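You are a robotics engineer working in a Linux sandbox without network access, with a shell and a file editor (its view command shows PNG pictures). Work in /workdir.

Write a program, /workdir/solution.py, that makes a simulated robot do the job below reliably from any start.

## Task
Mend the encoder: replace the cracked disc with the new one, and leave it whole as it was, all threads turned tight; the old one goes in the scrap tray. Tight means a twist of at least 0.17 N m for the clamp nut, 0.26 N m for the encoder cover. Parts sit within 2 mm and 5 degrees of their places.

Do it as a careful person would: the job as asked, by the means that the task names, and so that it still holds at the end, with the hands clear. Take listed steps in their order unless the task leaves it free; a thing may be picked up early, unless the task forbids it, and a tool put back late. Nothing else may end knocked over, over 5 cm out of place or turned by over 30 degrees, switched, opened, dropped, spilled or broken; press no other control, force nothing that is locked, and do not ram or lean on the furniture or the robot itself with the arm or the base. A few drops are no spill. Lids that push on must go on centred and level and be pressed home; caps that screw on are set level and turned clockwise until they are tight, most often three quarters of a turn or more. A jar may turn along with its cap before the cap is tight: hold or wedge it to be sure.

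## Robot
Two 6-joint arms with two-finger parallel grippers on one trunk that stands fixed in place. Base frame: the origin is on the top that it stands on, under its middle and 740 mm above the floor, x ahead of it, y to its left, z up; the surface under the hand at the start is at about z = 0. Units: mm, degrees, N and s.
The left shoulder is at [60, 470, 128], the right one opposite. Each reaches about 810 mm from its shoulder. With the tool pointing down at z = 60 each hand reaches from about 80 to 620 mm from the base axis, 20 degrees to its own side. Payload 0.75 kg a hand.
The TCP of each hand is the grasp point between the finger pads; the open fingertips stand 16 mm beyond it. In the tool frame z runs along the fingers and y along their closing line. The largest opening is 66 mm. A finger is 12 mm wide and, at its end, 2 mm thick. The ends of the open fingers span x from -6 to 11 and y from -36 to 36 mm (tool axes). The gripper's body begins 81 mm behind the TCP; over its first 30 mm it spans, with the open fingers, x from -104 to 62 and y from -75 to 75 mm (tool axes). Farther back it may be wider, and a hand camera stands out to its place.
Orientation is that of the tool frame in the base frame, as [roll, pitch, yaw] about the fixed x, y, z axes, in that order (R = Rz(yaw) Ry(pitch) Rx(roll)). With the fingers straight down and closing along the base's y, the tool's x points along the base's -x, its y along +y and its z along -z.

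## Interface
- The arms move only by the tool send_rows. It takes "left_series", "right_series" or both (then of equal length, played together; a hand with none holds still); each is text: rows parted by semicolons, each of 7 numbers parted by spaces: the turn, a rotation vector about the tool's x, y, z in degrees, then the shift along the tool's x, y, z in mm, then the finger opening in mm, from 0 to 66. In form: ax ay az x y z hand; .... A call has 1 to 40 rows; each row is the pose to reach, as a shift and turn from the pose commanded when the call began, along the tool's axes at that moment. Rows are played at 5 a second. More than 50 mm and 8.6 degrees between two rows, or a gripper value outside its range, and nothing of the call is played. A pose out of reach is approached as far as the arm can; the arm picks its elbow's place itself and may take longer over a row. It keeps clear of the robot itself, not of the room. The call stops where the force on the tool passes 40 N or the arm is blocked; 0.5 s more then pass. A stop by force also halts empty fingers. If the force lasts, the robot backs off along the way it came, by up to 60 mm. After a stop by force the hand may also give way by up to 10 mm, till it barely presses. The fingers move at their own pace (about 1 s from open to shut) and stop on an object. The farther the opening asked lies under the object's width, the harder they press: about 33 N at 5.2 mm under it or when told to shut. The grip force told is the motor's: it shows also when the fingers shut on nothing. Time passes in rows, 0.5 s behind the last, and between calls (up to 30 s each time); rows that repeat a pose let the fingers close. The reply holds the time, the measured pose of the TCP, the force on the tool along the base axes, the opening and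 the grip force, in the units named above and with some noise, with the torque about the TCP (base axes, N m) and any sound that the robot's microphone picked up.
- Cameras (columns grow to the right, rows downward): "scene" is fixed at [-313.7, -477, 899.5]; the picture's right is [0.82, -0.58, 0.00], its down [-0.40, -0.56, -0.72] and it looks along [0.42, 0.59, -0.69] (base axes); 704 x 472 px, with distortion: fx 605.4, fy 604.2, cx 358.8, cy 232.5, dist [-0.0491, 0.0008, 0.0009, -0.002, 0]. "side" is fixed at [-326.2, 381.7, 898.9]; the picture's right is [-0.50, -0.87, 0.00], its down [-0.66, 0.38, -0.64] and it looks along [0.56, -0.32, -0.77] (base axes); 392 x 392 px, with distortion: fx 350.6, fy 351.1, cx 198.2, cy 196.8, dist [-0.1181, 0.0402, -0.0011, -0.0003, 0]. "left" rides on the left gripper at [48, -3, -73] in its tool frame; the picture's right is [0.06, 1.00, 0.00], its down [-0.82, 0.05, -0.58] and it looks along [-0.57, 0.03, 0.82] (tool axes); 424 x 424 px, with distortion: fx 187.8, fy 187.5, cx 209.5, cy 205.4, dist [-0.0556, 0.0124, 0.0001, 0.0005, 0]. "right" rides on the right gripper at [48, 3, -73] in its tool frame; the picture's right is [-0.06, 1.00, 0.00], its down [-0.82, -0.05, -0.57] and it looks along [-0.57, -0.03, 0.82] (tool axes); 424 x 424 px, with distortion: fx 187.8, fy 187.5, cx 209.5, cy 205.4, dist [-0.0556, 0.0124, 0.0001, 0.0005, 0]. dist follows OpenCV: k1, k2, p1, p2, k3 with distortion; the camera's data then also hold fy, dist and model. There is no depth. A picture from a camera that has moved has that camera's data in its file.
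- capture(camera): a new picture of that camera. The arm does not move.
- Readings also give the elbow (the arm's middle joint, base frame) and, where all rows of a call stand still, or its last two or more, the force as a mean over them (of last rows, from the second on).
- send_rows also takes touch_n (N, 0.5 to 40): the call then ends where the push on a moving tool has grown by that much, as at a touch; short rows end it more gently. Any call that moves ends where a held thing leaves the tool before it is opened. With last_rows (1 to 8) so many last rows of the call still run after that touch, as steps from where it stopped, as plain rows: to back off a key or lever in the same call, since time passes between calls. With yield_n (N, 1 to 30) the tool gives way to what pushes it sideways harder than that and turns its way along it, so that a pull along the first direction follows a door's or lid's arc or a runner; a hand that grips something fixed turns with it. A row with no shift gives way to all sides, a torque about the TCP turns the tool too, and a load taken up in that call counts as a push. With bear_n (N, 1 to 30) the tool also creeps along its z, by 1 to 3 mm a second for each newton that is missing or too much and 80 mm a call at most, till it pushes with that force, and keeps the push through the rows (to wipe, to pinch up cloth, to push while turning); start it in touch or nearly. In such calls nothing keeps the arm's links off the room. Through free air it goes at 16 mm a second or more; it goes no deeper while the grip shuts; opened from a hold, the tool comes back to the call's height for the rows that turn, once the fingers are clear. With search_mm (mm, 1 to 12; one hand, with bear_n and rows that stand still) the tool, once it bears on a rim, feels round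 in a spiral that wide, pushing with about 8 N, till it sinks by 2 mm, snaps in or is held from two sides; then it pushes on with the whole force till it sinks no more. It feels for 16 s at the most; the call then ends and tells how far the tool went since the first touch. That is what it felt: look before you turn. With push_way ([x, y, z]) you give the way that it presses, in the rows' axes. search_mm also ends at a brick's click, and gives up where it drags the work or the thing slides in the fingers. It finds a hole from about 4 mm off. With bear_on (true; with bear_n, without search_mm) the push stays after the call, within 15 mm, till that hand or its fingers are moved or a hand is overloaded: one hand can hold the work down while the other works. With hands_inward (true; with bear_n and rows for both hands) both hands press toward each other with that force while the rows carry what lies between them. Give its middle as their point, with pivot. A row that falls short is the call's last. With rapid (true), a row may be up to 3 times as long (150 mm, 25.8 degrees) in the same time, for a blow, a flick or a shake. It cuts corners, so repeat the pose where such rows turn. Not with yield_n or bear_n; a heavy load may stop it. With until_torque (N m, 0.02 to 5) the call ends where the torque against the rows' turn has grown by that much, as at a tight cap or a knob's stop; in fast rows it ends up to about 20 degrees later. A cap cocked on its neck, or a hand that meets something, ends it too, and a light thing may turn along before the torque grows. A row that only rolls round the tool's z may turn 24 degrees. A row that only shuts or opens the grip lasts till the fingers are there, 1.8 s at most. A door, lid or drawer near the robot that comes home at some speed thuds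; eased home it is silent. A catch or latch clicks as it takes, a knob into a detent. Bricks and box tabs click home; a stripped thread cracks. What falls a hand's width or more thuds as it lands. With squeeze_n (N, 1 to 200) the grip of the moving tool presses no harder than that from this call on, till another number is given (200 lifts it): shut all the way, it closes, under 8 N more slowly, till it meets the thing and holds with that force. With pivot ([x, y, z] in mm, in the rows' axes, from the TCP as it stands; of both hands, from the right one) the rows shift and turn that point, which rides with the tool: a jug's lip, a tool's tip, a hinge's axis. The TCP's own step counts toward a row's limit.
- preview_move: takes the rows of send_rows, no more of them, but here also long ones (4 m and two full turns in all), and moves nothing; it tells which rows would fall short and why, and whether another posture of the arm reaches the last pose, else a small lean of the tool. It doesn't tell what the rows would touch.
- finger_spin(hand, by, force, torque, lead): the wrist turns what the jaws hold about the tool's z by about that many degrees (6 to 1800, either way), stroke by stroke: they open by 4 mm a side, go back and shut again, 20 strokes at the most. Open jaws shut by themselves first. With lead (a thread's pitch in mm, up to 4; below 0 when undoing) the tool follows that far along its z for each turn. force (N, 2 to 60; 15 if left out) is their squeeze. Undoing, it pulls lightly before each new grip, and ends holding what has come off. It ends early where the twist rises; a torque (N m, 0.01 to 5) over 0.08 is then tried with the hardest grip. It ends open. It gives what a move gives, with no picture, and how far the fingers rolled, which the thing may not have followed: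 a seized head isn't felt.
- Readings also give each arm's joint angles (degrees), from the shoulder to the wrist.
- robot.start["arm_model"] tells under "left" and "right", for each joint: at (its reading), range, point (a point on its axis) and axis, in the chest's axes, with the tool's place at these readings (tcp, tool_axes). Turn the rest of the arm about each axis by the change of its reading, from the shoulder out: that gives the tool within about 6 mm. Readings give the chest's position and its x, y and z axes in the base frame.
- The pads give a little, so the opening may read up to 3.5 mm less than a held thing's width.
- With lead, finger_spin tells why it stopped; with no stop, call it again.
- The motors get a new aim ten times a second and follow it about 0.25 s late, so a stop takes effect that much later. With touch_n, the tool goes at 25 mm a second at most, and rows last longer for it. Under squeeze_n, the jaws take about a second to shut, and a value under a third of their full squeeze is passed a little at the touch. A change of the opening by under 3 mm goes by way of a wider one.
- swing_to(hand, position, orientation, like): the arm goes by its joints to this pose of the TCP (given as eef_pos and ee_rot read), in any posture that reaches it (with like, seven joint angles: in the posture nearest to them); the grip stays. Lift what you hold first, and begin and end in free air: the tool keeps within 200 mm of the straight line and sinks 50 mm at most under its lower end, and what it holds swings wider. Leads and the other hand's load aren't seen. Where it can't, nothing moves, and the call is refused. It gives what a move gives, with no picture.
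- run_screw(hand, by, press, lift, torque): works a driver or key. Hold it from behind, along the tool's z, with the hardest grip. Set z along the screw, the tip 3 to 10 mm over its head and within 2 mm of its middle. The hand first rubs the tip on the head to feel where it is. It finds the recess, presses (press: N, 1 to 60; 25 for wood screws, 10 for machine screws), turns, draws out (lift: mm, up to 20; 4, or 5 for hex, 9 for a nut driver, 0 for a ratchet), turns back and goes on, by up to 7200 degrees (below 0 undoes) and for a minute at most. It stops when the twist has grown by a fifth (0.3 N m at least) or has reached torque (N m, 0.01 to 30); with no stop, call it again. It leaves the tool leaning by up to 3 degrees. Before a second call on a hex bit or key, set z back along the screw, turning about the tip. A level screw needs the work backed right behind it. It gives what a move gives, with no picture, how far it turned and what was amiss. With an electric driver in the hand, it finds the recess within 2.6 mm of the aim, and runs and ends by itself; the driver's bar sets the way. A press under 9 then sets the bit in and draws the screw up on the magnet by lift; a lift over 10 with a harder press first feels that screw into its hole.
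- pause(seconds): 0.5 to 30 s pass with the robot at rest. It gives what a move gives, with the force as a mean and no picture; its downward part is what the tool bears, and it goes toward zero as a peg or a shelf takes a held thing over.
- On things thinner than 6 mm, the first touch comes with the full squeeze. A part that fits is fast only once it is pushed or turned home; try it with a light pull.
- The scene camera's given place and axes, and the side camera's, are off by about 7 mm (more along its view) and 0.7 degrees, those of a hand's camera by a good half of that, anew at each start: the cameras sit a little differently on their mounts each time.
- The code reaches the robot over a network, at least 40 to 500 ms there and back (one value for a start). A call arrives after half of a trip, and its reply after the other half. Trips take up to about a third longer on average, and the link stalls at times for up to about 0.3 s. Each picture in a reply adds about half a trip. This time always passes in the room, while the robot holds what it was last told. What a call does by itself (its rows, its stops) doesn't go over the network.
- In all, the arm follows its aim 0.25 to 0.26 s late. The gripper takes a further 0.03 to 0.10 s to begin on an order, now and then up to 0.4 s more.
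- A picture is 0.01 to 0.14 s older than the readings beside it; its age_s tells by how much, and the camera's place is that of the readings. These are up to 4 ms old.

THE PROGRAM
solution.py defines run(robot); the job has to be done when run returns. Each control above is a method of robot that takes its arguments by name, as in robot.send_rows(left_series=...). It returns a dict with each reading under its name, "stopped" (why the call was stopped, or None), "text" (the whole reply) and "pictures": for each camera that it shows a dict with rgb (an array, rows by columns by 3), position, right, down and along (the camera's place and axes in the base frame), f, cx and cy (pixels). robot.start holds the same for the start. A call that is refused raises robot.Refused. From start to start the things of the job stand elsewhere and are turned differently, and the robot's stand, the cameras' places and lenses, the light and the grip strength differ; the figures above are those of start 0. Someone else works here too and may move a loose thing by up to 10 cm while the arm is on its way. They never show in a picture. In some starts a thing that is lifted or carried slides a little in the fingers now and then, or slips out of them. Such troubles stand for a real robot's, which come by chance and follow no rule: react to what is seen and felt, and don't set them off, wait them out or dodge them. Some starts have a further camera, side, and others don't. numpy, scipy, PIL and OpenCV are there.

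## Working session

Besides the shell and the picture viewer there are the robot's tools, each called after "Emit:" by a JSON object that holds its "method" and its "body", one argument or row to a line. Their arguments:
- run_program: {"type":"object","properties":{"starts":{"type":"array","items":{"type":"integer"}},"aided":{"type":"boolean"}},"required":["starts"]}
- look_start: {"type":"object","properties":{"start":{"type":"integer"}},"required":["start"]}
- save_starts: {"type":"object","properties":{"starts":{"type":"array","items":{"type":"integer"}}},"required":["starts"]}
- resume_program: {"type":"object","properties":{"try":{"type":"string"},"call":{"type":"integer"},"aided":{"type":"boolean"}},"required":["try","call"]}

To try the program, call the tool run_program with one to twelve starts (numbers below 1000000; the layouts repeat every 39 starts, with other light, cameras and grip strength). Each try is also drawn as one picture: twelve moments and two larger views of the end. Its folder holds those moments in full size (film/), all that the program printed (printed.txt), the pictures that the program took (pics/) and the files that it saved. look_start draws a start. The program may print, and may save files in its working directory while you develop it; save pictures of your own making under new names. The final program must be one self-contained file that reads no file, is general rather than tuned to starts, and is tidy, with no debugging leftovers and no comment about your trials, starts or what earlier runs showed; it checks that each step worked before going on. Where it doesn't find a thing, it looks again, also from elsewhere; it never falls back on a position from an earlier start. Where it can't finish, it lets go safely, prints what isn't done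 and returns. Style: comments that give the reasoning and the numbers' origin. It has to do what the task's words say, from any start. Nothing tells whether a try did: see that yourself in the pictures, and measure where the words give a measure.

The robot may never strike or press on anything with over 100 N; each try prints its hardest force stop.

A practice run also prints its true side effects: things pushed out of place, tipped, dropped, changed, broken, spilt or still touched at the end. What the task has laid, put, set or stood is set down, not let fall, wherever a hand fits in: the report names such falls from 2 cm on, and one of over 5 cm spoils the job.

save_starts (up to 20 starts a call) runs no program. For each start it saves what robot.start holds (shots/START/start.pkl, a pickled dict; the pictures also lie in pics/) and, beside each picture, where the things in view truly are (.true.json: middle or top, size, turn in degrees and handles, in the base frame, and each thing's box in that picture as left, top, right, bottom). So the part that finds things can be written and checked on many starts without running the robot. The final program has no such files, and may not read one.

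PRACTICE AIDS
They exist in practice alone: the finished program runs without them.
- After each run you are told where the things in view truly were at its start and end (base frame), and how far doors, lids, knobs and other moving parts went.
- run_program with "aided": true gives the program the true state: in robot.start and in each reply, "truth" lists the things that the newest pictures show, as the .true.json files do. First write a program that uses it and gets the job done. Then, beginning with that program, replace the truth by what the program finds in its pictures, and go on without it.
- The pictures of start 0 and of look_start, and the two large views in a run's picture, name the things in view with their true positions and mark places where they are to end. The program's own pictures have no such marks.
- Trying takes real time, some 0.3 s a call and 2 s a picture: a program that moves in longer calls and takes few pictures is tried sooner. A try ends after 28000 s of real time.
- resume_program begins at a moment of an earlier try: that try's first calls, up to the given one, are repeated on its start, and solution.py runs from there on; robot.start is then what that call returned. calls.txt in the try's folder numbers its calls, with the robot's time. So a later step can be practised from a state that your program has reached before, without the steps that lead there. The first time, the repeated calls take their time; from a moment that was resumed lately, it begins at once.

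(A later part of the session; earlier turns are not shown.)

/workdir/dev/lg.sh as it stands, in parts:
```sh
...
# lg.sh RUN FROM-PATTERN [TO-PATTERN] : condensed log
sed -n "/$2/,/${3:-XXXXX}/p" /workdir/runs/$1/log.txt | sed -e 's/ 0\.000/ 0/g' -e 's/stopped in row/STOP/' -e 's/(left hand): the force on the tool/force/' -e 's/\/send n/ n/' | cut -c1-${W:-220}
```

Emit:
{"method": "run_program", "body": {
  "starts": [1,3,6,10,11,12,13,14],
  "aided": true
}}

```text
start 1: the program ran to its end; ended at 729 s after 420 calls; force stops 0; side effects: none; picture: runs/025_start1/film.png
truly, at the start (base frame, mm): new disc middle [222.0, 56.0, 13.0], turned -78.0 degrees; encoder cover middle [175.0, 140.0, 82.0], turned -90.0 degrees; encoder scrap top [215.0, -90.0, 4.0], turned -90.0 degrees; leaflet middle [439.0, 228.0, 133.0], turned -98.0 degrees; disc carrier middle [145.0, 340.0, 11.0], turned -90.0 degrees; card tray left back ear middle [234.0, -558.0, 2.0], turned to 0.0 degrees (shut 90.0, open 0.0); card tray left inner wall middle [145.0, -488.0, 2.0], turned to 0.0 degrees (shut 90.0, open 0.0); leaflet middle [474.0, -680.0, 133.0], turned -90.0 degrees; card tray left wall top middle [145.0, -520.0, 2.0], turned to 0.0 degrees (shut 90.0, open 0.0); card tray left outer wall middle [145.0, -552.0, 2.0], turned to 0.0 degrees (shut 90.0, open 0.0); card tray back wall middle [236.0, -680.0, 2.0], turned to 0.0 degrees (shut 90.0, open 0.0); card tray middle [145.0, -680.0, 2.0], turned -90.0 degrees; blue impeller middle [50.0, -320.0, 23.0], turned -79.0 degrees; red impeller middle [320.0, -770.0, 23.0], turned -90.0 degrees; scrap tray middle [215.0, -90.0, 12.0], turned -90.0 degrees
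truly, at the end (base frame, mm): new disc middle [175.0, 140.0, 76.0], turned -87.0 degrees; encoder cover middle [175.0, 140.0, 82.0], turned -1.0 degrees; cracked disc middle [208.0, -79.0, 12.0], turned -91.0 degrees; encoder scrap top [215.0, -90.0, 4.0], turned -90.0 degrees; disc carrier middle [145.0, 340.0, 11.0], turned -90.0 degrees; card tray left back ear middle [234.0, -558.0, 2.0], turned to 0.0 degrees (shut 90.0, open 0.0); leaflet middle [439.0, 228.0, 133.0], turned -98.0 degrees; card tray left inner wall middle [145.0, -488.0, 2.0], turned to 0.0 degrees (shut 90.0, open 0.0); leaflet middle [474.0, -680.0, 133.0], turned -90.0 degrees; card tray left wall top middle [145.0, -520.0, 2.0], turned to 0.0 degrees (shut 90.0, open 0.0); card tray left outer wall middle [145.0, -552.0, 2.0], turned to 0.0 degrees (shut 90.0, open 0.0); card tray back wall middle [236.0, -680.0, 2.0], turned to 0.0 degrees (shut 90.0, open 0.0); card tray middle [145.0, -680.0, 2.0], turned -90.0 degrees; blue impeller middle [50.0, -320.0, 23.0], turned -79.0 degrees; red impeller middle [320.0, -770.0, 23.0], turned -90.0 degrees
truly, parts that move: card tray left back ear turns from 90 (shut) to 0 (open) degrees: 0 at the start, 0 to 0 on the way, 0 at the end; card tray left inner wall turns from 90 (shut) to 0 (open) degrees: 0 at the start, 0 to 0 on the way, 0 at the end; card tray left wall top turns from 90 (shut) to 0 (open) degrees: 0 at the start, 0 to 0 on the way, 0 at the end; card tray left outer wall turns from 90 (shut) to 0 (open) degrees: 0 at the start, 0 to 0 on the way, 0 at the end; card tray back wall turns from 90 (shut) to 0 (open) degrees: 0 at the start, 0 to 0 on the way, 0 at the end
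The clamp nut is turned to 0.31 N m.
Mishap: the cover slipped out of the fingers.
The cover is turned to 0.42 N m.
Done.
calls 420 pics 84 time 728.5 cpu 20

start 3: the program ran to its end; ended at 638 s after 328 calls; force stops 0; side effects: none; picture: runs/025_start3/film.png
truly, at the start (base frame, mm): new disc middle [271.0, 126.0, 8.0], turned 97.0 degrees; encoder cover middle [175.0, 140.0, 82.0], turned -90.0 degrees; encoder scrap top [215.0, -90.0, 4.0], turned -90.0 degrees; leaflet middle [445.0, 139.0, 133.0], turned -85.0 degrees; scrap tray middle [215.0, -90.0, 12.0], turned -90.0 degrees; disc carrier middle [145.0, 340.0, 11.0], turned -90.0 degrees
truly, at the end (base frame, mm): new disc middle [175.0, 140.0, 76.0], turned 34.0 degrees; clamp nut middle [175.0, 140.0, 93.0], turned 123.0 degrees; encoder cover middle [26.0, 172.0, 28.0], turned -155.0 degrees; cracked disc middle [215.0, -76.0, 12.0], turned -91.0 degrees; encoder scrap top [215.0, -90.0, 4.0], turned -90.0 degrees; disc carrier middle [145.0, 340.0, 11.0], turned -90.0 degrees; scrap tray middle [215.0, -90.0, 12.0], turned -90.0 degrees; leaflet middle [445.0, 139.0, 133.0], turned -85.0 degrees; card tray left inner wall middle [145.0, -488.0, 2.0], turned to 0.0 degrees (shut 90.0, open 0.0); card tray left wall top middle [145.0, -520.0, 2.0], turned to 0.0 degrees (shut 90.0, open 0.0); blue impeller middle [50.0, -320.0, 23.0], turned -79.0 degrees; card tray left back ear middle [234.0, -558.0, 2.0], turned to 0.0 degrees (shut 90.0, open 0.0); card tray left outer wall middle [145.0, -552.0, 2.0], turned to 0.0 degrees (shut 90.0, open 0.0); card tray left front ear middle [56.0, -558.0, 2.0], turned to 0.0 degrees (shut 90.0, open 0.0); card tray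 back wall middle [236.0, -680.0, 2.0], turned to 0.0 degrees (shut 90.0, open 0.0); card tray middle [145.0, -680.0, 2.0], turned -90.0 degrees
truly, parts that move: card tray left inner wall turns from 90 (shut) to 0 (open) degrees: 0 at the start, 0 to 0 on the way, 0 at the end; card tray left back ear turns from 90 (shut) to 0 (open) degrees: 0 at the start, 0 to 0 on the way, 0 at the end; card tray left outer wall turns from 90 (shut) to 0 (open) degrees: 0 at the start, 0 to 0 on the way, 0 at the end; card tray back wall turns from 90 (shut) to 0 (open) degrees: 0 at the start, 0 to 0 on the way, 0 at the end; card tray left wall top turns from 90 (shut) to 0 (open) degrees: 0 at the start, 0 to 0 on the way, 0 at the end; card tray left front ear turns from 90 (shut) to 0 (open) degrees: 0 at the start, 0 to 0 on the way, 0 at the end
Mishap: -401.479 is not a number from -400 to 400.
Mishap: the arm can't reach there.
Mishap: the arm can't reach there.
Mishap: the arm can't reach there.
Mishap: the arm can't reach there.
Mishap: the arm can't reach there.
Mishap: the arm can't reach there.
Mishap: the arm can't reach there.
Mishap: the arm can't reach there.
Mishap: the arm can't reach there.
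Mishap: the arm can't reach there.
Mishap: the arm can't reach there.
Mishap: the arm can't reach there.
Mishap: the arm can't reach there.
Mishap: the arm can't reach there.
Mishap: the arm can't reach there.
Not done: screw on the clamp nut, screw on the cover, get the hand clear.
calls 328 pics 66 time 638.1 cpu 19

start 6: the program ran to its end; ended at 1110 s after 560 calls; force stops 0; side effects: none; picture: runs/025_start6/film.png
truly, at the start (base frame, mm): new disc middle [190.0, 371.0, 17.0], turned 167.0 degrees; encoder cover middle [175.0, 140.0, 82.0], turned -90.0 degrees; encoder scrap top [215.0, -90.0, 4.0], turned -90.0 degrees; card tray left back ear middle [234.0, -558.0, 2.0], turned to 0.0 degrees (shut 90.0, open 0.0); disc carrier middle [217.0, 393.0, 11.0], turned -64.0 degrees; card tray left inner wall middle [145.0, -488.0, 2.0], turned to 0.0 degrees (shut 90.0, open 0.0); leaflet middle [474.0, -680.0, 133.0], turned -90.0 degrees; card tray left wall top middle [145.0, -520.0, 2.0], turned to 0.0 degrees (shut 90.0, open 0.0); card tray left outer wall middle [145.0, -552.0, 2.0], turned to 0.0 degrees (shut 90.0, open 0.0); card tray back wall middle [236.0, -680.0, 2.0], turned to 0.0 degrees (shut 90.0, open 0.0); card tray middle [145.0, -680.0, 2.0], turned -90.0 degrees; blue impeller middle [50.0, -320.0, 23.0], turned -79.0 degrees; red impeller middle [320.0, -770.0, 23.0], turned -90.0 degrees; leaflet middle [401.0, 87.0, 133.0], turned -95.0 degrees
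truly, at the end (base frame, mm): new disc middle [175.0, 140.0, 76.0], turned 120.0 degrees; encoder cover middle [175.0, 140.0, 82.0], turned 27.0 degrees; cracked disc middle [213.0, -71.0, 12.0], turned -94.0 degrees; encoder scrap top [215.0, -90.0, 4.0], turned -90.0 degrees; disc carrier middle [217.0, 393.0, 11.0], turned -64.0 degrees; card tray left back ear middle [234.0, -558.0, 2.0], turned to 0.0 degrees (shut 90.0, open 0.0); card tray left inner wall middle [145.0, -488.0, 2.0], turned to 0.0 degrees (shut 90.0, open 0.0); leaflet middle [474.0, -680.0, 133.0], turned -90.0 degrees; card tray left wall top middle [145.0, -520.0, 2.0], turned to 0.0 degrees (shut 90.0, open 0.0); card tray left outer wall middle [145.0, -552.0, 2.0], turned to 0.0 degrees (shut 90.0, open 0.0); card tray back wall middle [236.0, -680.0, 2.0], turned to 0.0 degrees (shut 90.0, open 0.0); leaflet middle [401.0, 87.0, 133.0], turned -95.0 degrees; card tray middle [145.0, -680.0, 2.0], turned -90.0 degrees; blue impeller middle [50.0, -320.0, 23.0], turned -79.0 degrees; red impeller middle [320.0, -770.0, 23.0], turned -90.0 degrees
truly, parts that move: card tray left back ear turns from 90 (shut) to 0 (open) degrees: 0 at the start, 0 to 0 on the way, 0 at the end; card tray left inner wall turns from 90 (shut) to 0 (open) degrees: 0 at the start, 0 to 0 on the way, 0 at the end; card tray left wall top turns from 90 (shut) to 0 (open) degrees: 0 at the start, 0 to 0 on the way, 0 at the end; card tray left outer wall turns from 90 (shut) to 0 (open) degrees: 0 at the start, 0 to 0 on the way, 0 at the end; card tray back wall turns from 90 (shut) to 0 (open) degrees: 0 at the start, 0 to 0 on the way, 0 at the end
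The clamp nut is turned to 0.29 N m.
Mishap: the clamp nut wasn't on its seat.
The clamp nut is turned to 0.25 N m.
The cover is turned to 0.44 N m.
Done.
calls 560 pics 105 time 1110.2 cpu 23

start 10: the program ran to its end; ended at 538 s after 362 calls; force stops 0; side effects: none; picture: runs/025_start10/film.png
truly, at the start (base frame, mm): new disc middle [40.0, 339.0, 14.0], turned 69.0 degrees; encoder cover middle [175.0, 140.0, 82.0], turned -90.0 degrees; encoder scrap top [215.0, -90.0, 4.0], turned -90.0 degrees; card tray left back ear middle [234.0, -558.0, 2.0], turned to 0.0 degrees (shut 90.0, open 0.0); card tray left inner wall middle [145.0, -488.0, 2.0], turned to 0.0 degrees (shut 90.0, open 0.0); leaflet middle [474.0, -680.0, 133.0], turned -90.0 degrees; card tray left wall top middle [145.0, -520.0, 2.0], turned to 0.0 degrees (shut 90.0, open 0.0); card tray left outer wall middle [145.0, -552.0, 2.0], turned to 0.0 degrees (shut 90.0, open 0.0); card tray back wall middle [236.0, -680.0, 2.0], turned to 0.0 degrees (shut 90.0, open 0.0); card tray middle [145.0, -680.0, 2.0], turned -90.0 degrees; disc carrier middle [38.0, 287.0, 11.0], turned -87.0 degrees; blue impeller middle [50.0, -320.0, 23.0], turned -79.0 degrees; red impeller middle [320.0, -770.0, 23.0], turned -90.0 degrees; leaflet middle [418.0, 55.0, 133.0], turned -90.0 degrees
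truly, at the end (base frame, mm): new disc middle [175.0, 140.0, 76.0], turned -129.0 degrees; clamp nut middle [175.0, 140.0, 93.0], turned 124.0 degrees; encoder cover middle [27.0, 171.0, 28.0], turned -153.0 degrees; cracked disc middle [213.0, -75.0, 12.0], turned -89.0 degrees; encoder scrap top [215.0, -90.0, 4.0], turned -90.0 degrees; disc carrier middle [38.0, 287.0, 11.0], turned -87.0 degrees; leaflet middle [418.0, 55.0, 133.0], turned -90.0 degrees; scrap tray middle [215.0, -90.0, 12.0], turned -90.0 degrees; card tray left back ear middle [234.0, -558.0, 2.0], turned to 0.0 degrees (shut 90.0, open 0.0); card tray left inner wall middle [145.0, -488.0, 2.0], turned to 0.0 degrees (shut 90.0, open 0.0); leaflet middle [474.0, -680.0, 133.0], turned -90.0 degrees; card tray left wall top middle [145.0, -520.0, 2.0], turned to 0.0 degrees (shut 90.0, open 0.0); card tray left outer wall middle [145.0, -552.0, 2.0], turned to 0.0 degrees (shut 90.0, open 0.0); card tray back wall middle [236.0, -680.0, 2.0], turned to 0.0 degrees (shut 90.0, open 0.0); card tray middle [145.0, -680.0, 2.0], turned -90.0 degrees; blue impeller middle [50.0, -320.0, 23.0], turned -79.0 degrees
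truly, parts that move: card tray left back ear turns from 90 (shut) to 0 (open) degrees: 0 at the start, 0 to 0 on the way, 0 at the end; card tray left inner wall turns from 90 (shut) to 0 (open) degrees: 0 at the start, 0 to 0 on the way, 0 at the end; card tray left wall top turns from 90 (shut) to 0 (open) degrees: 0 at the start, 0 to 0 on the way, 0 at the end; card tray left outer wall turns from 90 (shut) to 0 (open) degrees: 0 at the start, 0 to 0 on the way, 0 at the end; card tray back wall turns from 90 (shut) to 0 (open) degrees: 0 at the start, 0 to 0 on the way, 0 at the end
Mishap: the new disc has slid in the fingers.
Mishap: the new disc is no longer where it was.
Mishap: -404.92 is not a number from -400 to 400.
Mishap: the arm can't reach there.
Mishap: the arm can't reach there.
Mishap: the arm can't reach there.
Mishap: the arm can't reach there.
Mishap: the arm can't reach there.
Mishap: the arm can't reach there.
Mishap: the arm can't reach there.
Mishap: the arm can't reach there.
Mishap: the arm can't reach there.
Mishap: the arm can't reach there.
Mishap: the arm can't reach there.
Mishap: the arm can't reach there.
Mishap: the arm can't reach there.
Mishap: the arm can't reach there.
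Mishap: the arm can't reach there.
Not done: screw on the clamp nut, screw on the cover, get the hand clear.
calls 362 pics 68 time 537.5 cpu 19

start 11: the program ran to its end; ended at 494 s after 300 calls; force stops 0; side effects: none; picture: runs/025_start11/film.png
truly, at the start (base frame, mm): new disc middle [195.0, 267.0, 13.0], turned -113.0 degrees; encoder cover middle [175.0, 140.0, 82.0], turned -90.0 degrees; encoder scrap top [215.0, -90.0, 4.0], turned -90.0 degrees; leaflet middle [400.0, 257.0, 133.0], turned -82.0 degrees; card tray left back ear middle [234.0, -558.0, 2.0], turned to 0.0 degrees (shut 90.0, open 0.0); card tray left inner wall middle [145.0, -488.0, 2.0], turned to 0.0 degrees (shut 90.0, open 0.0); leaflet middle [474.0, -680.0, 133.0], turned -90.0 degrees; card tray left wall top middle [145.0, -520.0, 2.0], turned to 0.0 degrees (shut 90.0, open 0.0); disc carrier middle [149.0, 304.0, 11.0], turned -94.0 degrees; card tray left outer wall middle [145.0, -552.0, 2.0], turned to 0.0 degrees (shut 90.0, open 0.0); card tray back wall middle [236.0, -680.0, 2.0], turned to 0.0 degrees (shut 90.0, open 0.0); card tray middle [145.0, -680.0, 2.0], turned -90.0 degrees; blue impeller middle [50.0, -320.0, 23.0], turned -79.0 degrees; red impeller middle [320.0, -770.0, 23.0], turned -90.0 degrees
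truly, at the end (base frame, mm): new disc middle [175.0, 140.0, 76.0], turned -131.0 degrees; clamp nut middle [175.0, 140.0, 93.0], turned 122.0 degrees; encoder cover middle [27.0, 166.0, 28.0], turned -153.0 degrees; cracked disc middle [216.0, -73.0, 12.0], turned -92.0 degrees; encoder scrap top [215.0, -90.0, 4.0], turned -90.0 degrees; disc carrier middle [149.0, 304.0, 11.0], turned -94.0 degrees; leaflet middle [400.0, 257.0, 133.0], turned -82.0 degrees; scrap tray middle [215.0, -90.0, 12.0], turned -90.0 degrees; card tray left back ear middle [234.0, -558.0, 2.0], turned to 0.0 degrees (shut 90.0, open 0.0); card tray left inner wall middle [145.0, -488.0, 2.0], turned to 0.0 degrees (shut 90.0, open 0.0); leaflet middle [474.0, -680.0, 133.0], turned -90.0 degrees; card tray left wall top middle [145.0, -520.0, 2.0], turned to 0.0 degrees (shut 90.0, open 0.0); card tray left outer wall middle [145.0, -552.0, 2.0], turned to 0.0 degrees (shut 90.0, open 0.0); card tray back wall middle [236.0, -680.0, 2.0], turned to 0.0 degrees (shut 90.0, open 0.0); card tray middle [145.0, -680.0, 2.0], turned -90.0 degrees; blue impeller middle [50.0, -320.0, 23.0], turned -79.0 degrees
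truly, parts that move: card tray left back ear turns from 90 (shut) to 0 (open) degrees: 0 at the start, 0 to 0 on the way, 0 at the end; card tray left inner wall turns from 90 (shut) to 0 (open) degrees: 0 at the start, 0 to 0 on the way, 0 at the end; card tray left wall top turns from 90 (shut) to 0 (open) degrees: 0 at the start, 0 to 0 on the way, 0 at the end; card tray left outer wall turns from 90 (shut) to 0 (open) degrees: 0 at the start, 0 to 0 on the way, 0 at the end; card tray back wall turns from 90 (shut) to 0 (open) degrees: 0 at the start, 0 to 0 on the way, 0 at the end
Mishap: the new disc is no longer where it was.
Mishap: -401.133 is not a number from -400 to 400.
Mishap: row 16 steps farther than a row can; nothing moved.
Mishap: the arm can't reach there.
Mishap: the arm can't reach there.
Mishap: the arm can't reach there.
Mishap: the arm can't reach there.
Mishap: the arm can't reach there.
Mishap: the arm can't reach there.
Mishap: the arm can't reach there.
Mishap: the arm can't reach there.
Mishap: the arm can't reach there.
Mishap: the arm can't reach there.
Mishap: the arm can't reach there.
Mishap: the arm can't reach there.
Mishap: the arm can't reach there.
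Mishap: the arm can't reach there.
Not done: screw on the clamp nut, screw on the cover, get the hand clear.
calls 300 pics 62 time 493.7 cpu 16

start 12: the program ran to its end; ended at 489 s after 301 calls; force stops 0; side effects: none; picture: runs/025_start12/film.png
truly, at the start (base frame, mm): new disc middle [209.0, 324.0, 17.0], turned -72.0 degrees; encoder cover middle [175.0, 140.0, 82.0], turned -90.0 degrees; encoder scrap top [215.0, -90.0, 4.0], turned -90.0 degrees; disc carrier middle [244.0, 324.0, 11.0], turned -98.0 degrees; card tray left back ear middle [234.0, -558.0, 2.0], turned to 0.0 degrees (shut 90.0, open 0.0); card tray left inner wall middle [145.0, -488.0, 2.0], turned to 0.0 degrees (shut 90.0, open 0.0); card tray left wall top middle [145.0, -520.0, 2.0], turned to 0.0 degrees (shut 90.0, open 0.0); leaflet middle [474.0, -680.0, 133.0], turned -90.0 degrees; card tray left outer wall middle [145.0, -552.0, 2.0], turned to 0.0 degrees (shut 90.0, open 0.0); leaflet middle [422.0, 73.0, 133.0], turned -95.0 degrees; card tray back wall middle [236.0, -680.0, 2.0], turned to 0.0 degrees (shut 90.0, open 0.0); card tray left front ear middle [56.0, -558.0, 2.0], turned to 0.0 degrees (shut 90.0, open 0.0); card tray middle [145.0, -680.0, 2.0], turned -90.0 degrees; blue impeller middle [50.0, -320.0, 23.0], turned -79.0 degrees; red impeller middle [320.0, -770.0, 23.0], turned -90.0 degrees
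truly, at the end (base frame, mm): new disc middle [175.0, 140.0, 76.0], turned -98.0 degrees; clamp nut middle [175.0, 140.0, 93.0], turned 99.0 degrees; encoder cover middle [28.0, 170.0, 28.0], turned -153.0 degrees; cracked disc middle [214.0, -76.0, 12.0], turned -92.0 degrees; encoder scrap top [215.0, -90.0, 4.0], turned -90.0 degrees; disc carrier middle [244.0, 324.0, 11.0], turned -98.0 degrees; leaflet middle [422.0, 73.0, 133.0], turned -95.0 degrees; scrap tray middle [215.0, -90.0, 12.0], turned -90.0 degrees; card tray left back ear middle [234.0, -558.0, 2.0], turned to 0.0 degrees (shut 90.0, open 0.0); card tray left inner wall middle [145.0, -488.0, 2.0], turned to 0.0 degrees (shut 90.0, open 0.0); leaflet middle [474.0, -680.0, 133.0], turned -90.0 degrees; card tray left wall top middle [145.0, -520.0, 2.0], turned to 0.0 degrees (shut 90.0, open 0.0); card tray left outer wall middle [145.0, -552.0, 2.0], turned to 0.0 degrees (shut 90.0, open 0.0); card tray back wall middle [236.0, -680.0, 2.0], turned to 0.0 degrees (shut 90.0, open 0.0); card tray left front ear middle [56.0, -558.0, 2.0], turned to 0.0 degrees (shut 90.0, open 0.0); card tray middle [145.0, -680.0, 2.0], turned -90.0 degrees
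truly, parts that move: card tray left back ear turns from 90 (shut) to 0 (open) degrees: 0 at the start, 0 to 0 on the way, 0 at the end; card tray left inner wall turns from 90 (shut) to 0 (open) degrees: 0 at the start, 0 to 0 on the way, 0 at the end; card tray left wall top turns from 90 (shut) to 0 (open) degrees: 0 at the start, 0 to 0 on the way, 0 at the end; card tray left outer wall turns from 90 (shut) to 0 (open) degrees: 0 at the start, 0 to 0 on the way, 0 at the end; card tray back wall turns from 90 (shut) to 0 (open) degrees: 0 at the start, 0 to 0 on the way, 0 at the end; card tray left front ear turns from 90 (shut) to 0 (open) degrees: 0 at the start, 0 to 0 on the way, 0 at the end
Mishap: -405.761 is not a number from -400 to 400.
Mishap: the arm can't reach there.
Mishap: the arm can't reach there.
Mishap: the arm can't reach there.
Mishap: the arm can't reach there.
Mishap: the arm can't reach there.
Mishap: the arm can't reach there.
Mishap: the arm can't reach there.
Mishap: the arm can't reach there.
Mishap: the arm can't reach there.
Mishap: the arm can't reach there.
Mishap: the arm can't reach there.
Mishap: the arm can't reach there.
Mishap: the arm can't reach there.
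Mishap: the arm can't reach there.
Mishap: the arm can't reach there.
Not done: screw on the clamp nut, screw on the cover, get the hand clear.
calls 301 pics 61 time 489.3 cpu 16

start 13: the program ran to its end; ended at 628 s after 409 calls; force stops 0; side effects: none; picture: runs/025_start13/film.png
truly, at the start (base frame, mm): new disc middle [173.0, 290.0, 12.0], turned 76.0 degrees; encoder cover middle [175.0, 140.0, 82.0], turned -90.0 degrees; encoder scrap top [215.0, -90.0, 4.0], turned -90.0 degrees; leaflet middle [458.0, 267.0, 133.0], turned -92.0 degrees; card tray left back ear middle [234.0, -558.0, 2.0], turned to 0.0 degrees (shut 90.0, open 0.0); disc carrier middle [149.0, 347.0, 11.0], turned -74.0 degrees; card tray left inner wall middle [145.0, -488.0, 2.0], turned to 0.0 degrees (shut 90.0, open 0.0); leaflet middle [474.0, -680.0, 133.0], turned -90.0 degrees; card tray left wall top middle [145.0, -520.0, 2.0], turned to 0.0 degrees (shut 90.0, open 0.0); card tray left outer wall middle [145.0, -552.0, 2.0], turned to 0.0 degrees (shut 90.0, open 0.0); card tray back wall middle [236.0, -680.0, 2.0], turned to 0.0 degrees (shut 90.0, open 0.0); card tray middle [145.0, -680.0, 2.0], turned -90.0 degrees; blue impeller middle [50.0, -320.0, 23.0], turned -79.0 degrees; red impeller middle [320.0, -770.0, 23.0], turned -90.0 degrees
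truly, at the end (base frame, mm): new disc middle [175.0, 140.0, 76.0], turned 63.0 degrees; encoder cover middle [175.0, 140.0, 82.0], turned 26.0 degrees; cracked disc middle [210.0, -75.0, 12.0], turned -92.0 degrees; encoder scrap top [215.0, -91.0, 4.0], turned -90.0 degrees; disc carrier middle [149.0, 347.0, 11.0], turned -74.0 degrees; card tray left back ear middle [234.0, -558.0, 2.0], turned to 0.0 degrees (shut 90.0, open 0.0); leaflet middle [458.0, 267.0, 133.0], turned -92.0 degrees; card tray left inner wall middle [145.0, -488.0, 2.0], turned to 0.0 degrees (shut 90.0, open 0.0); leaflet middle [474.0, -680.0, 133.0], turned -90.0 degrees; card tray left wall top middle [145.0, -520.0, 2.0], turned to 0.0 degrees (shut 90.0, open 0.0); card tray left outer wall middle [145.0, -552.0, 2.0], turned to 0.0 degrees (shut 90.0, open 0.0); card tray back wall middle [236.0, -680.0, 2.0], turned to 0.0 degrees (shut 90.0, open 0.0); card tray middle [145.0, -680.0, 2.0], turned -90.0 degrees; blue impeller middle [50.0, -320.0, 23.0], turned -79.0 degrees; red impeller middle [320.0, -770.0, 23.0], turned -90.0 degrees
truly, parts that move: card tray left back ear turns from 90 (shut) to 0 (open) degrees: 0 at the start, 0 to 0 on the way, 0 at the end; card tray left inner wall turns from 90 (shut) to 0 (open) degrees: 0 at the start, 0 to 0 on the way, 0 at the end; card tray left wall top turns from 90 (shut) to 0 (open) degrees: 0 at the start, 0 to 0 on the way, 0 at the end; card tray left outer wall turns from 90 (shut) to 0 (open) degrees: 0 at the start, 0 to 0 on the way, 0 at the end; card tray back wall turns from 90 (shut) to 0 (open) degrees: 0 at the start, 0 to 0 on the way, 0 at the end
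The clamp nut is turned to 0.28 N m.
The cover is turned to 0.48 N m.
Done.
calls 409 pics 81 time 628.2 cpu 19

start 14: the program ran to its end; ended at 720 s after 414 calls; force stops 0; side effects: none; picture: runs/025_start14/film.png
truly, at the start (base frame, mm): new disc middle [208.0, 423.0, 12.0], turned -165.0 degrees; encoder cover middle [175.0, 140.0, 82.0], turned -90.0 degrees; encoder scrap top [215.0, -90.0, 4.0], turned -90.0 degrees; leaflet middle [382.0, 250.0, 133.0], turned -88.0 degrees; card tray left back ear middle [234.0, -558.0, 2.0], turned to 0.0 degrees (shut 90.0, open 0.0); disc carrier middle [196.0, 362.0, 11.0], turned -69.0 degrees; card tray left inner wall middle [145.0, -488.0, 2.0], turned to 0.0 degrees (shut 90.0, open 0.0); leaflet middle [474.0, -680.0, 133.0], turned -90.0 degrees; card tray left wall top middle [145.0, -520.0, 2.0], turned to 0.0 degrees (shut 90.0, open 0.0); card tray left outer wall middle [145.0, -552.0, 2.0], turned to 0.0 degrees (shut 90.0, open 0.0); card tray back wall middle [236.0, -680.0, 2.0], turned to 0.0 degrees (shut 90.0, open 0.0); card tray middle [145.0, -680.0, 2.0], turned -90.0 degrees; blue impeller middle [50.0, -320.0, 23.0], turned -79.0 degrees; red impeller middle [320.0, -770.0, 23.0], turned -90.0 degrees
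truly, at the end (base frame, mm): new disc middle [175.0, 140.0, 76.0], turned 142.0 degrees; encoder cover middle [175.0, 140.0, 82.0], turned 27.0 degrees; cracked disc middle [209.0, -75.0, 12.0], turned -92.0 degrees; encoder scrap top [215.0, -91.0, 4.0], turned -90.0 degrees; disc carrier middle [196.0, 362.0, 11.0], turned -69.0 degrees; leaflet middle [382.0, 250.0, 133.0], turned -88.0 degrees; card tray left back ear middle [234.0, -558.0, 2.0], turned to 0.0 degrees (shut 90.0, open 0.0); card tray left inner wall middle [145.0, -488.0, 2.0], turned to 0.0 degrees (shut 90.0, open 0.0); leaflet middle [474.0, -680.0, 133.0], turned -90.0 degrees; card tray left wall top middle [145.0, -520.0, 2.0], turned to 0.0 degrees (shut 90.0, open 0.0); card tray left outer wall middle [145.0, -552.0, 2.0], turned to 0.0 degrees (shut 90.0, open 0.0); card tray back wall middle [236.0, -680.0, 2.0], turned to 0.0 degrees (shut 90.0, open 0.0); card tray middle [145.0, -680.0, 2.0], turned -90.0 degrees; blue impeller middle [50.0, -320.0, 23.0], turned -79.0 degrees; red impeller middle [320.0, -770.0, 23.0], turned -90.0 degrees
truly, parts that move: card tray left back ear turns from 90 (shut) to 0 (open) degrees: 0 at the start, 0 to 0 on the way, 0 at the end; card tray left inner wall turns from 90 (shut) to 0 (open) degrees: 0 at the start, 0 to 0 on the way, 0 at the end; card tray left wall top turns from 90 (shut) to 0 (open) degrees: 0 at the start, 0 to 0 on the way, 0 at the end; card tray left outer wall turns from 90 (shut) to 0 (open) degrees: 0 at the start, 0 to 0 on the way, 0 at the end; card tray back wall turns from 90 (shut) to 0 (open) degrees: 0 at the start, 0 to 0 on the way, 0 at the end
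The clamp nut is turned to 0.25 N m.
The cover is turned to 0.46 N m.
Done.
calls 414 pics 77 time 719.9 cpu 19
```

```bash
cd /workdir && grep -n "not a number" -B26 runs/025_start12/log.txt | sed -e 's/ 0\.000/ 0/g' -e 's/stopped in row/STOP/' | cut -c1-215 | grep -v "truth"
```

```text
496-c270 t444.6 surround_fitted/roll/send n16 [0 0 -300.281 0 0 -0.000 40]  [172.3, 136.8, 105.2] q6 152.3 F [0.3, -2.1, -0.3] Mz -0.01 w 39.6 0.0  
497-   fit p59 see_encoder HOUS m=0.91 at [169.01 136.81  -1.12] d [ 0.17 -0.03  0.06] rot [0.32 0.57 0.11] tilt 0.7
498-   fit p59 measure_height NUT m=0.80 at [169.81 136.66  85.04] d [-0.06  0.34 -0.06] rot [-0.42  0.11  0.  ] tilt 0.7
499-      height clamp nut 86.16 True
501-c272 t446.2 screw_home/close_on/send n3 [0.000 0 0 0 0 0 0]  [172.4, 136.9, 105.2] q6 152.8 F [1.2, -1.0, -0.1] Mz -0.01 w 23.6 33.3  
503-c273 t449.8 screw_home/roll/send n15 [0 0 300.000 0 0 1.042 0.0] {'until_torque': 0.15} [172.3, 136.9, 104.5] q6 -146.8 F [0.5, -2.1, 0.4] Mz 0.08 w 23.6 32.9  
504-c274 t451.0 surround_fitted/open/send n2 [0.000 0 0 0 0 0 40.000]  [172.0, 137.2, 104.9] q6 -147.2 F [0.4, -0.9, -0.8] Mz -0.01 w 40.4 0.1  
505-c275 t454.8 surround_fitted/roll/send n16 [0 0 -300.145 0 0 -0.000 40]  [172.4, 136.7, 105.2] q6 152.2 F [0.8, 0.4, -0.1] Mz -0.02 w 40.4 0.1  
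506-   fit p60 see_encoder HOUS m=0.90 at [168.94 136.77  -0.9 ] d [-0.06 -0.04  0.22] rot [0.32 0.6  0.05] tilt 0.7
507-   fit p60 measure_height NUT m=0.87 at [169.78 136.65  84.14] d [-0.05  0.35 -0.08] rot [-0.47  0.08  0.  ] tilt 0.7
508-      height clamp nut 85.04 True
509-c277 t456.6 screw_home/close_on/send n3 [0.000 0 0 0 0 0 0]  [172.3, 136.6, 105.0] q6 152.5 F [-0.2, 1.8, -0.2] Mz -0.06 w 23.6 33.6  
511-c278 t460.1 screw_home/roll/send n15 [0 0 300.000 0 0 1.042 0.0] {'until_torque': 0.15} [172.7, 136.6, 104.2] q6 -146.3 F [-0.5, -0.4, 0.2] Mz 0.04 w 23.6 33.1  
512-c279 t461.4 surround_fitted/open/send n2 [0.000 0 0 0 0 0 40.000]  [172.4, 136.5, 104.2] q6 -146.8 F [0.9, -1.2, -1.2] Mz -0.01 w 40.4 0.1  
513-c280 t464.9 surround_fitted/roll/send n15 [0 0 -299.827 0 0 -0.000 40]  [172.3, 136.4, 104.4] q6 152.0 F [-0.4, 0.0, -1.2] Mz -0.01 w 40.4 0.0  
514-   fit p61 see_encoder HOUS m=0.90 at [168.98 136.9   -0.98] d [ 0.04  0.14 -0.08] rot [0.34 0.56 0.08] tilt 0.7
515-   fit p61 measure_height NUT m=0.87 at [169.79 136.81  82.92] d [-0.02  0.4  -0.09] rot [-0.41  0.16  0.  ] tilt 0.7
516-      height clamp nut 83.91 True
517-c282 t466.7 screw_home/close_on/send n3 [0.000 0 0 0 0 0 0]  [172.3, 136.3, 104.5] q6 152.5 F [0.7, -1.6, 0.3] Mz -0.09 w 23.8 32.5  
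519-c283 t468.7 screw_home/roll/send n15 [0 0 300.000 0 0 1.042 0.0] {'until_torque': 0.15} [172.7, 136.7, 104.2] q6 46.3 F [0.8, -1.4, 0.6] Mz -0.2 w 23.6 33.3 STOP 7 (left hand): the torque grew by the amount aske
520-=== tighten clamp nut (call 283)
521-c284 t469.9 surround_fitted/open/send n2 [0.000 0 0 0 0 0 40.000]  [172.2, 136.6, 104.2] q6 47.2 F [0.6, -2.2, 0.4] Mz -0.05 w 40.4 0.0  
522:>>> Mishap: -405.761 is not a number from -400 to 400.
```

```bash
cd /workdir && for s in 3 10 11; do echo == $s; grep -n "not a number" -B12 runs/025_start$s/log.txt | sed -e 's/ 0\.000/ 0/g' -e 's/stopped in row/STOP/' | cut -c1-190 | grep -v "truth\|move miss" | tail -7; done
```

```text
== 3
570-c307 t606.7 move/go/send n3 [0.373 0.218 -1.087 -4.609 -1.817 -0.099 40.000]  [164.6, 128.1, 102.0] q6 153.5 F [1.4, -5.0, -0.3] Mz 0.0 w 39.7 0.1  
571-c308 t608.2 move/go/send n3 [-0.297 -0.123 0.704 -1.750 0.997 -0.853 40.000]  [165.0, 129.6, 102.9] q6 153.0 F [1.2, -5.1, -0.2] Mz 0.07 w 39.7 0.0  
573-c309 t610.1 screw_home/close_on/send n3 [0.000 0 0 0 0 0 0]  [165.4, 130.4, 102.5] q6 152.7 F [0.3, -4.9, 1.2] Mz 0.11 w 23.5 33.3  
575-c310 t612.4 screw_home/roll/send n15 [0 0 300.000 0 0 1.042 0.0] {'until_torque': 0.15} [165.6, 128.1, 102.8] q6 51.3 F [-0.3, 0.5, -0.2] Mz -0.22 w 23.8 32.8 STOP 7 (left hand): the tor
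576-=== tighten clamp nut (call 310)
577-c311 t614.0 surround_fitted/open/send n2 [0.000 0 0 0 0 0 40.000]  [165.1, 126.8, 102.9] q6 51.6 F [0.0, -1.4, 0.9] Mz -0.08 w 39.7 0.1  
578:>>> Mishap: -401.479 is not a number from -400 to 400.
== 10
602-c341 t512.9 move/go/send n3 [-0.821 -1.597 -1.022 -6.209 -0.311 10.190 40.000]  [175.9, 134.9, 103.9] q6 149.3 F [-0.8, -0.9, 2.3] Mz -0.08 w 39.8 0.0  
603-c342 t514.1 move/go/send n3 [-0.201 0.080 1.090 0.584 4.718 -2.136 40.000]  [174.3, 136.0, 102.8] q6 149.2 F [1.2, -3.0, 1.0] Mz 0.05 w 39.8 0.0  
606-c343 t515.6 screw_home/close_on/send n3 [0.000 0 0 0 0 0 0]  [175.3, 136.3, 102.7] q6 149.2 F [2.6, -2.5, 0.1] Mz 0.06 w 23.4 33.2  
608-c344 t517.6 screw_home/roll/send n15 [0 0 300.000 0 0 1.042 0.0] {'until_torque': 0.15} [169.9, 137.5, 102.1] q6 43.1 F [-2.9, 4.3, 6.7] Mz -0.4 w 22.8 33.2 STOP 7 (left hand): the torqu
609-=== tighten clamp nut (call 344)
611-c345 t518.8 surround_fitted/open/send n2 [0.000 0 0 0 0 0 40.000]  [171.4, 136.8, 102.2] q6 44.2 F [-0.3, 1.2, -0.5] Mz -0.07 w 39.8 0.1  
612:>>> Mishap: -404.92 is not a number from -400 to 400.
== 11
523-   fit p62 measure_height NUT m=0.81 at [172.1  134.76  83.31] d [-0.03  0.26  0.04] rot [-0.32  0.06 -0.  ] tilt 0.4
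524-      height clamp nut 84.04 True
526-c280 t470.6 screw_home/close_on/send n3 [0.000 0 0 0 0 0 0]  [175.0, 136.1, 106.2] q6 150.9 F [0.2, -4.0, 2.4] Mz -0.1 w 23.5 33.1  
528-c281 t472.9 screw_home/roll/send n15 [0 0 300.000 0 0 1.042 0.0] {'until_torque': 0.15} [175.7, 136.6, 106.1] q6 49.6 F [1.9, -0.1, 1.0] Mz -0.21 w 23.5 32.9 STOP 7 (left hand): the torq
529-=== tighten clamp nut (call 281)
531-c282 t474.1 surround_fitted/open/send n2 [0.000 0 0 0 0 0 40.000]  [175.1, 137.6, 105.9] q6 50.2 F [-0.7, 1.1, -0.4] Mz -0.08 w 39.5 0.1  
532:>>> Mishap: -401.133 is not a number from -400 to 400.
```

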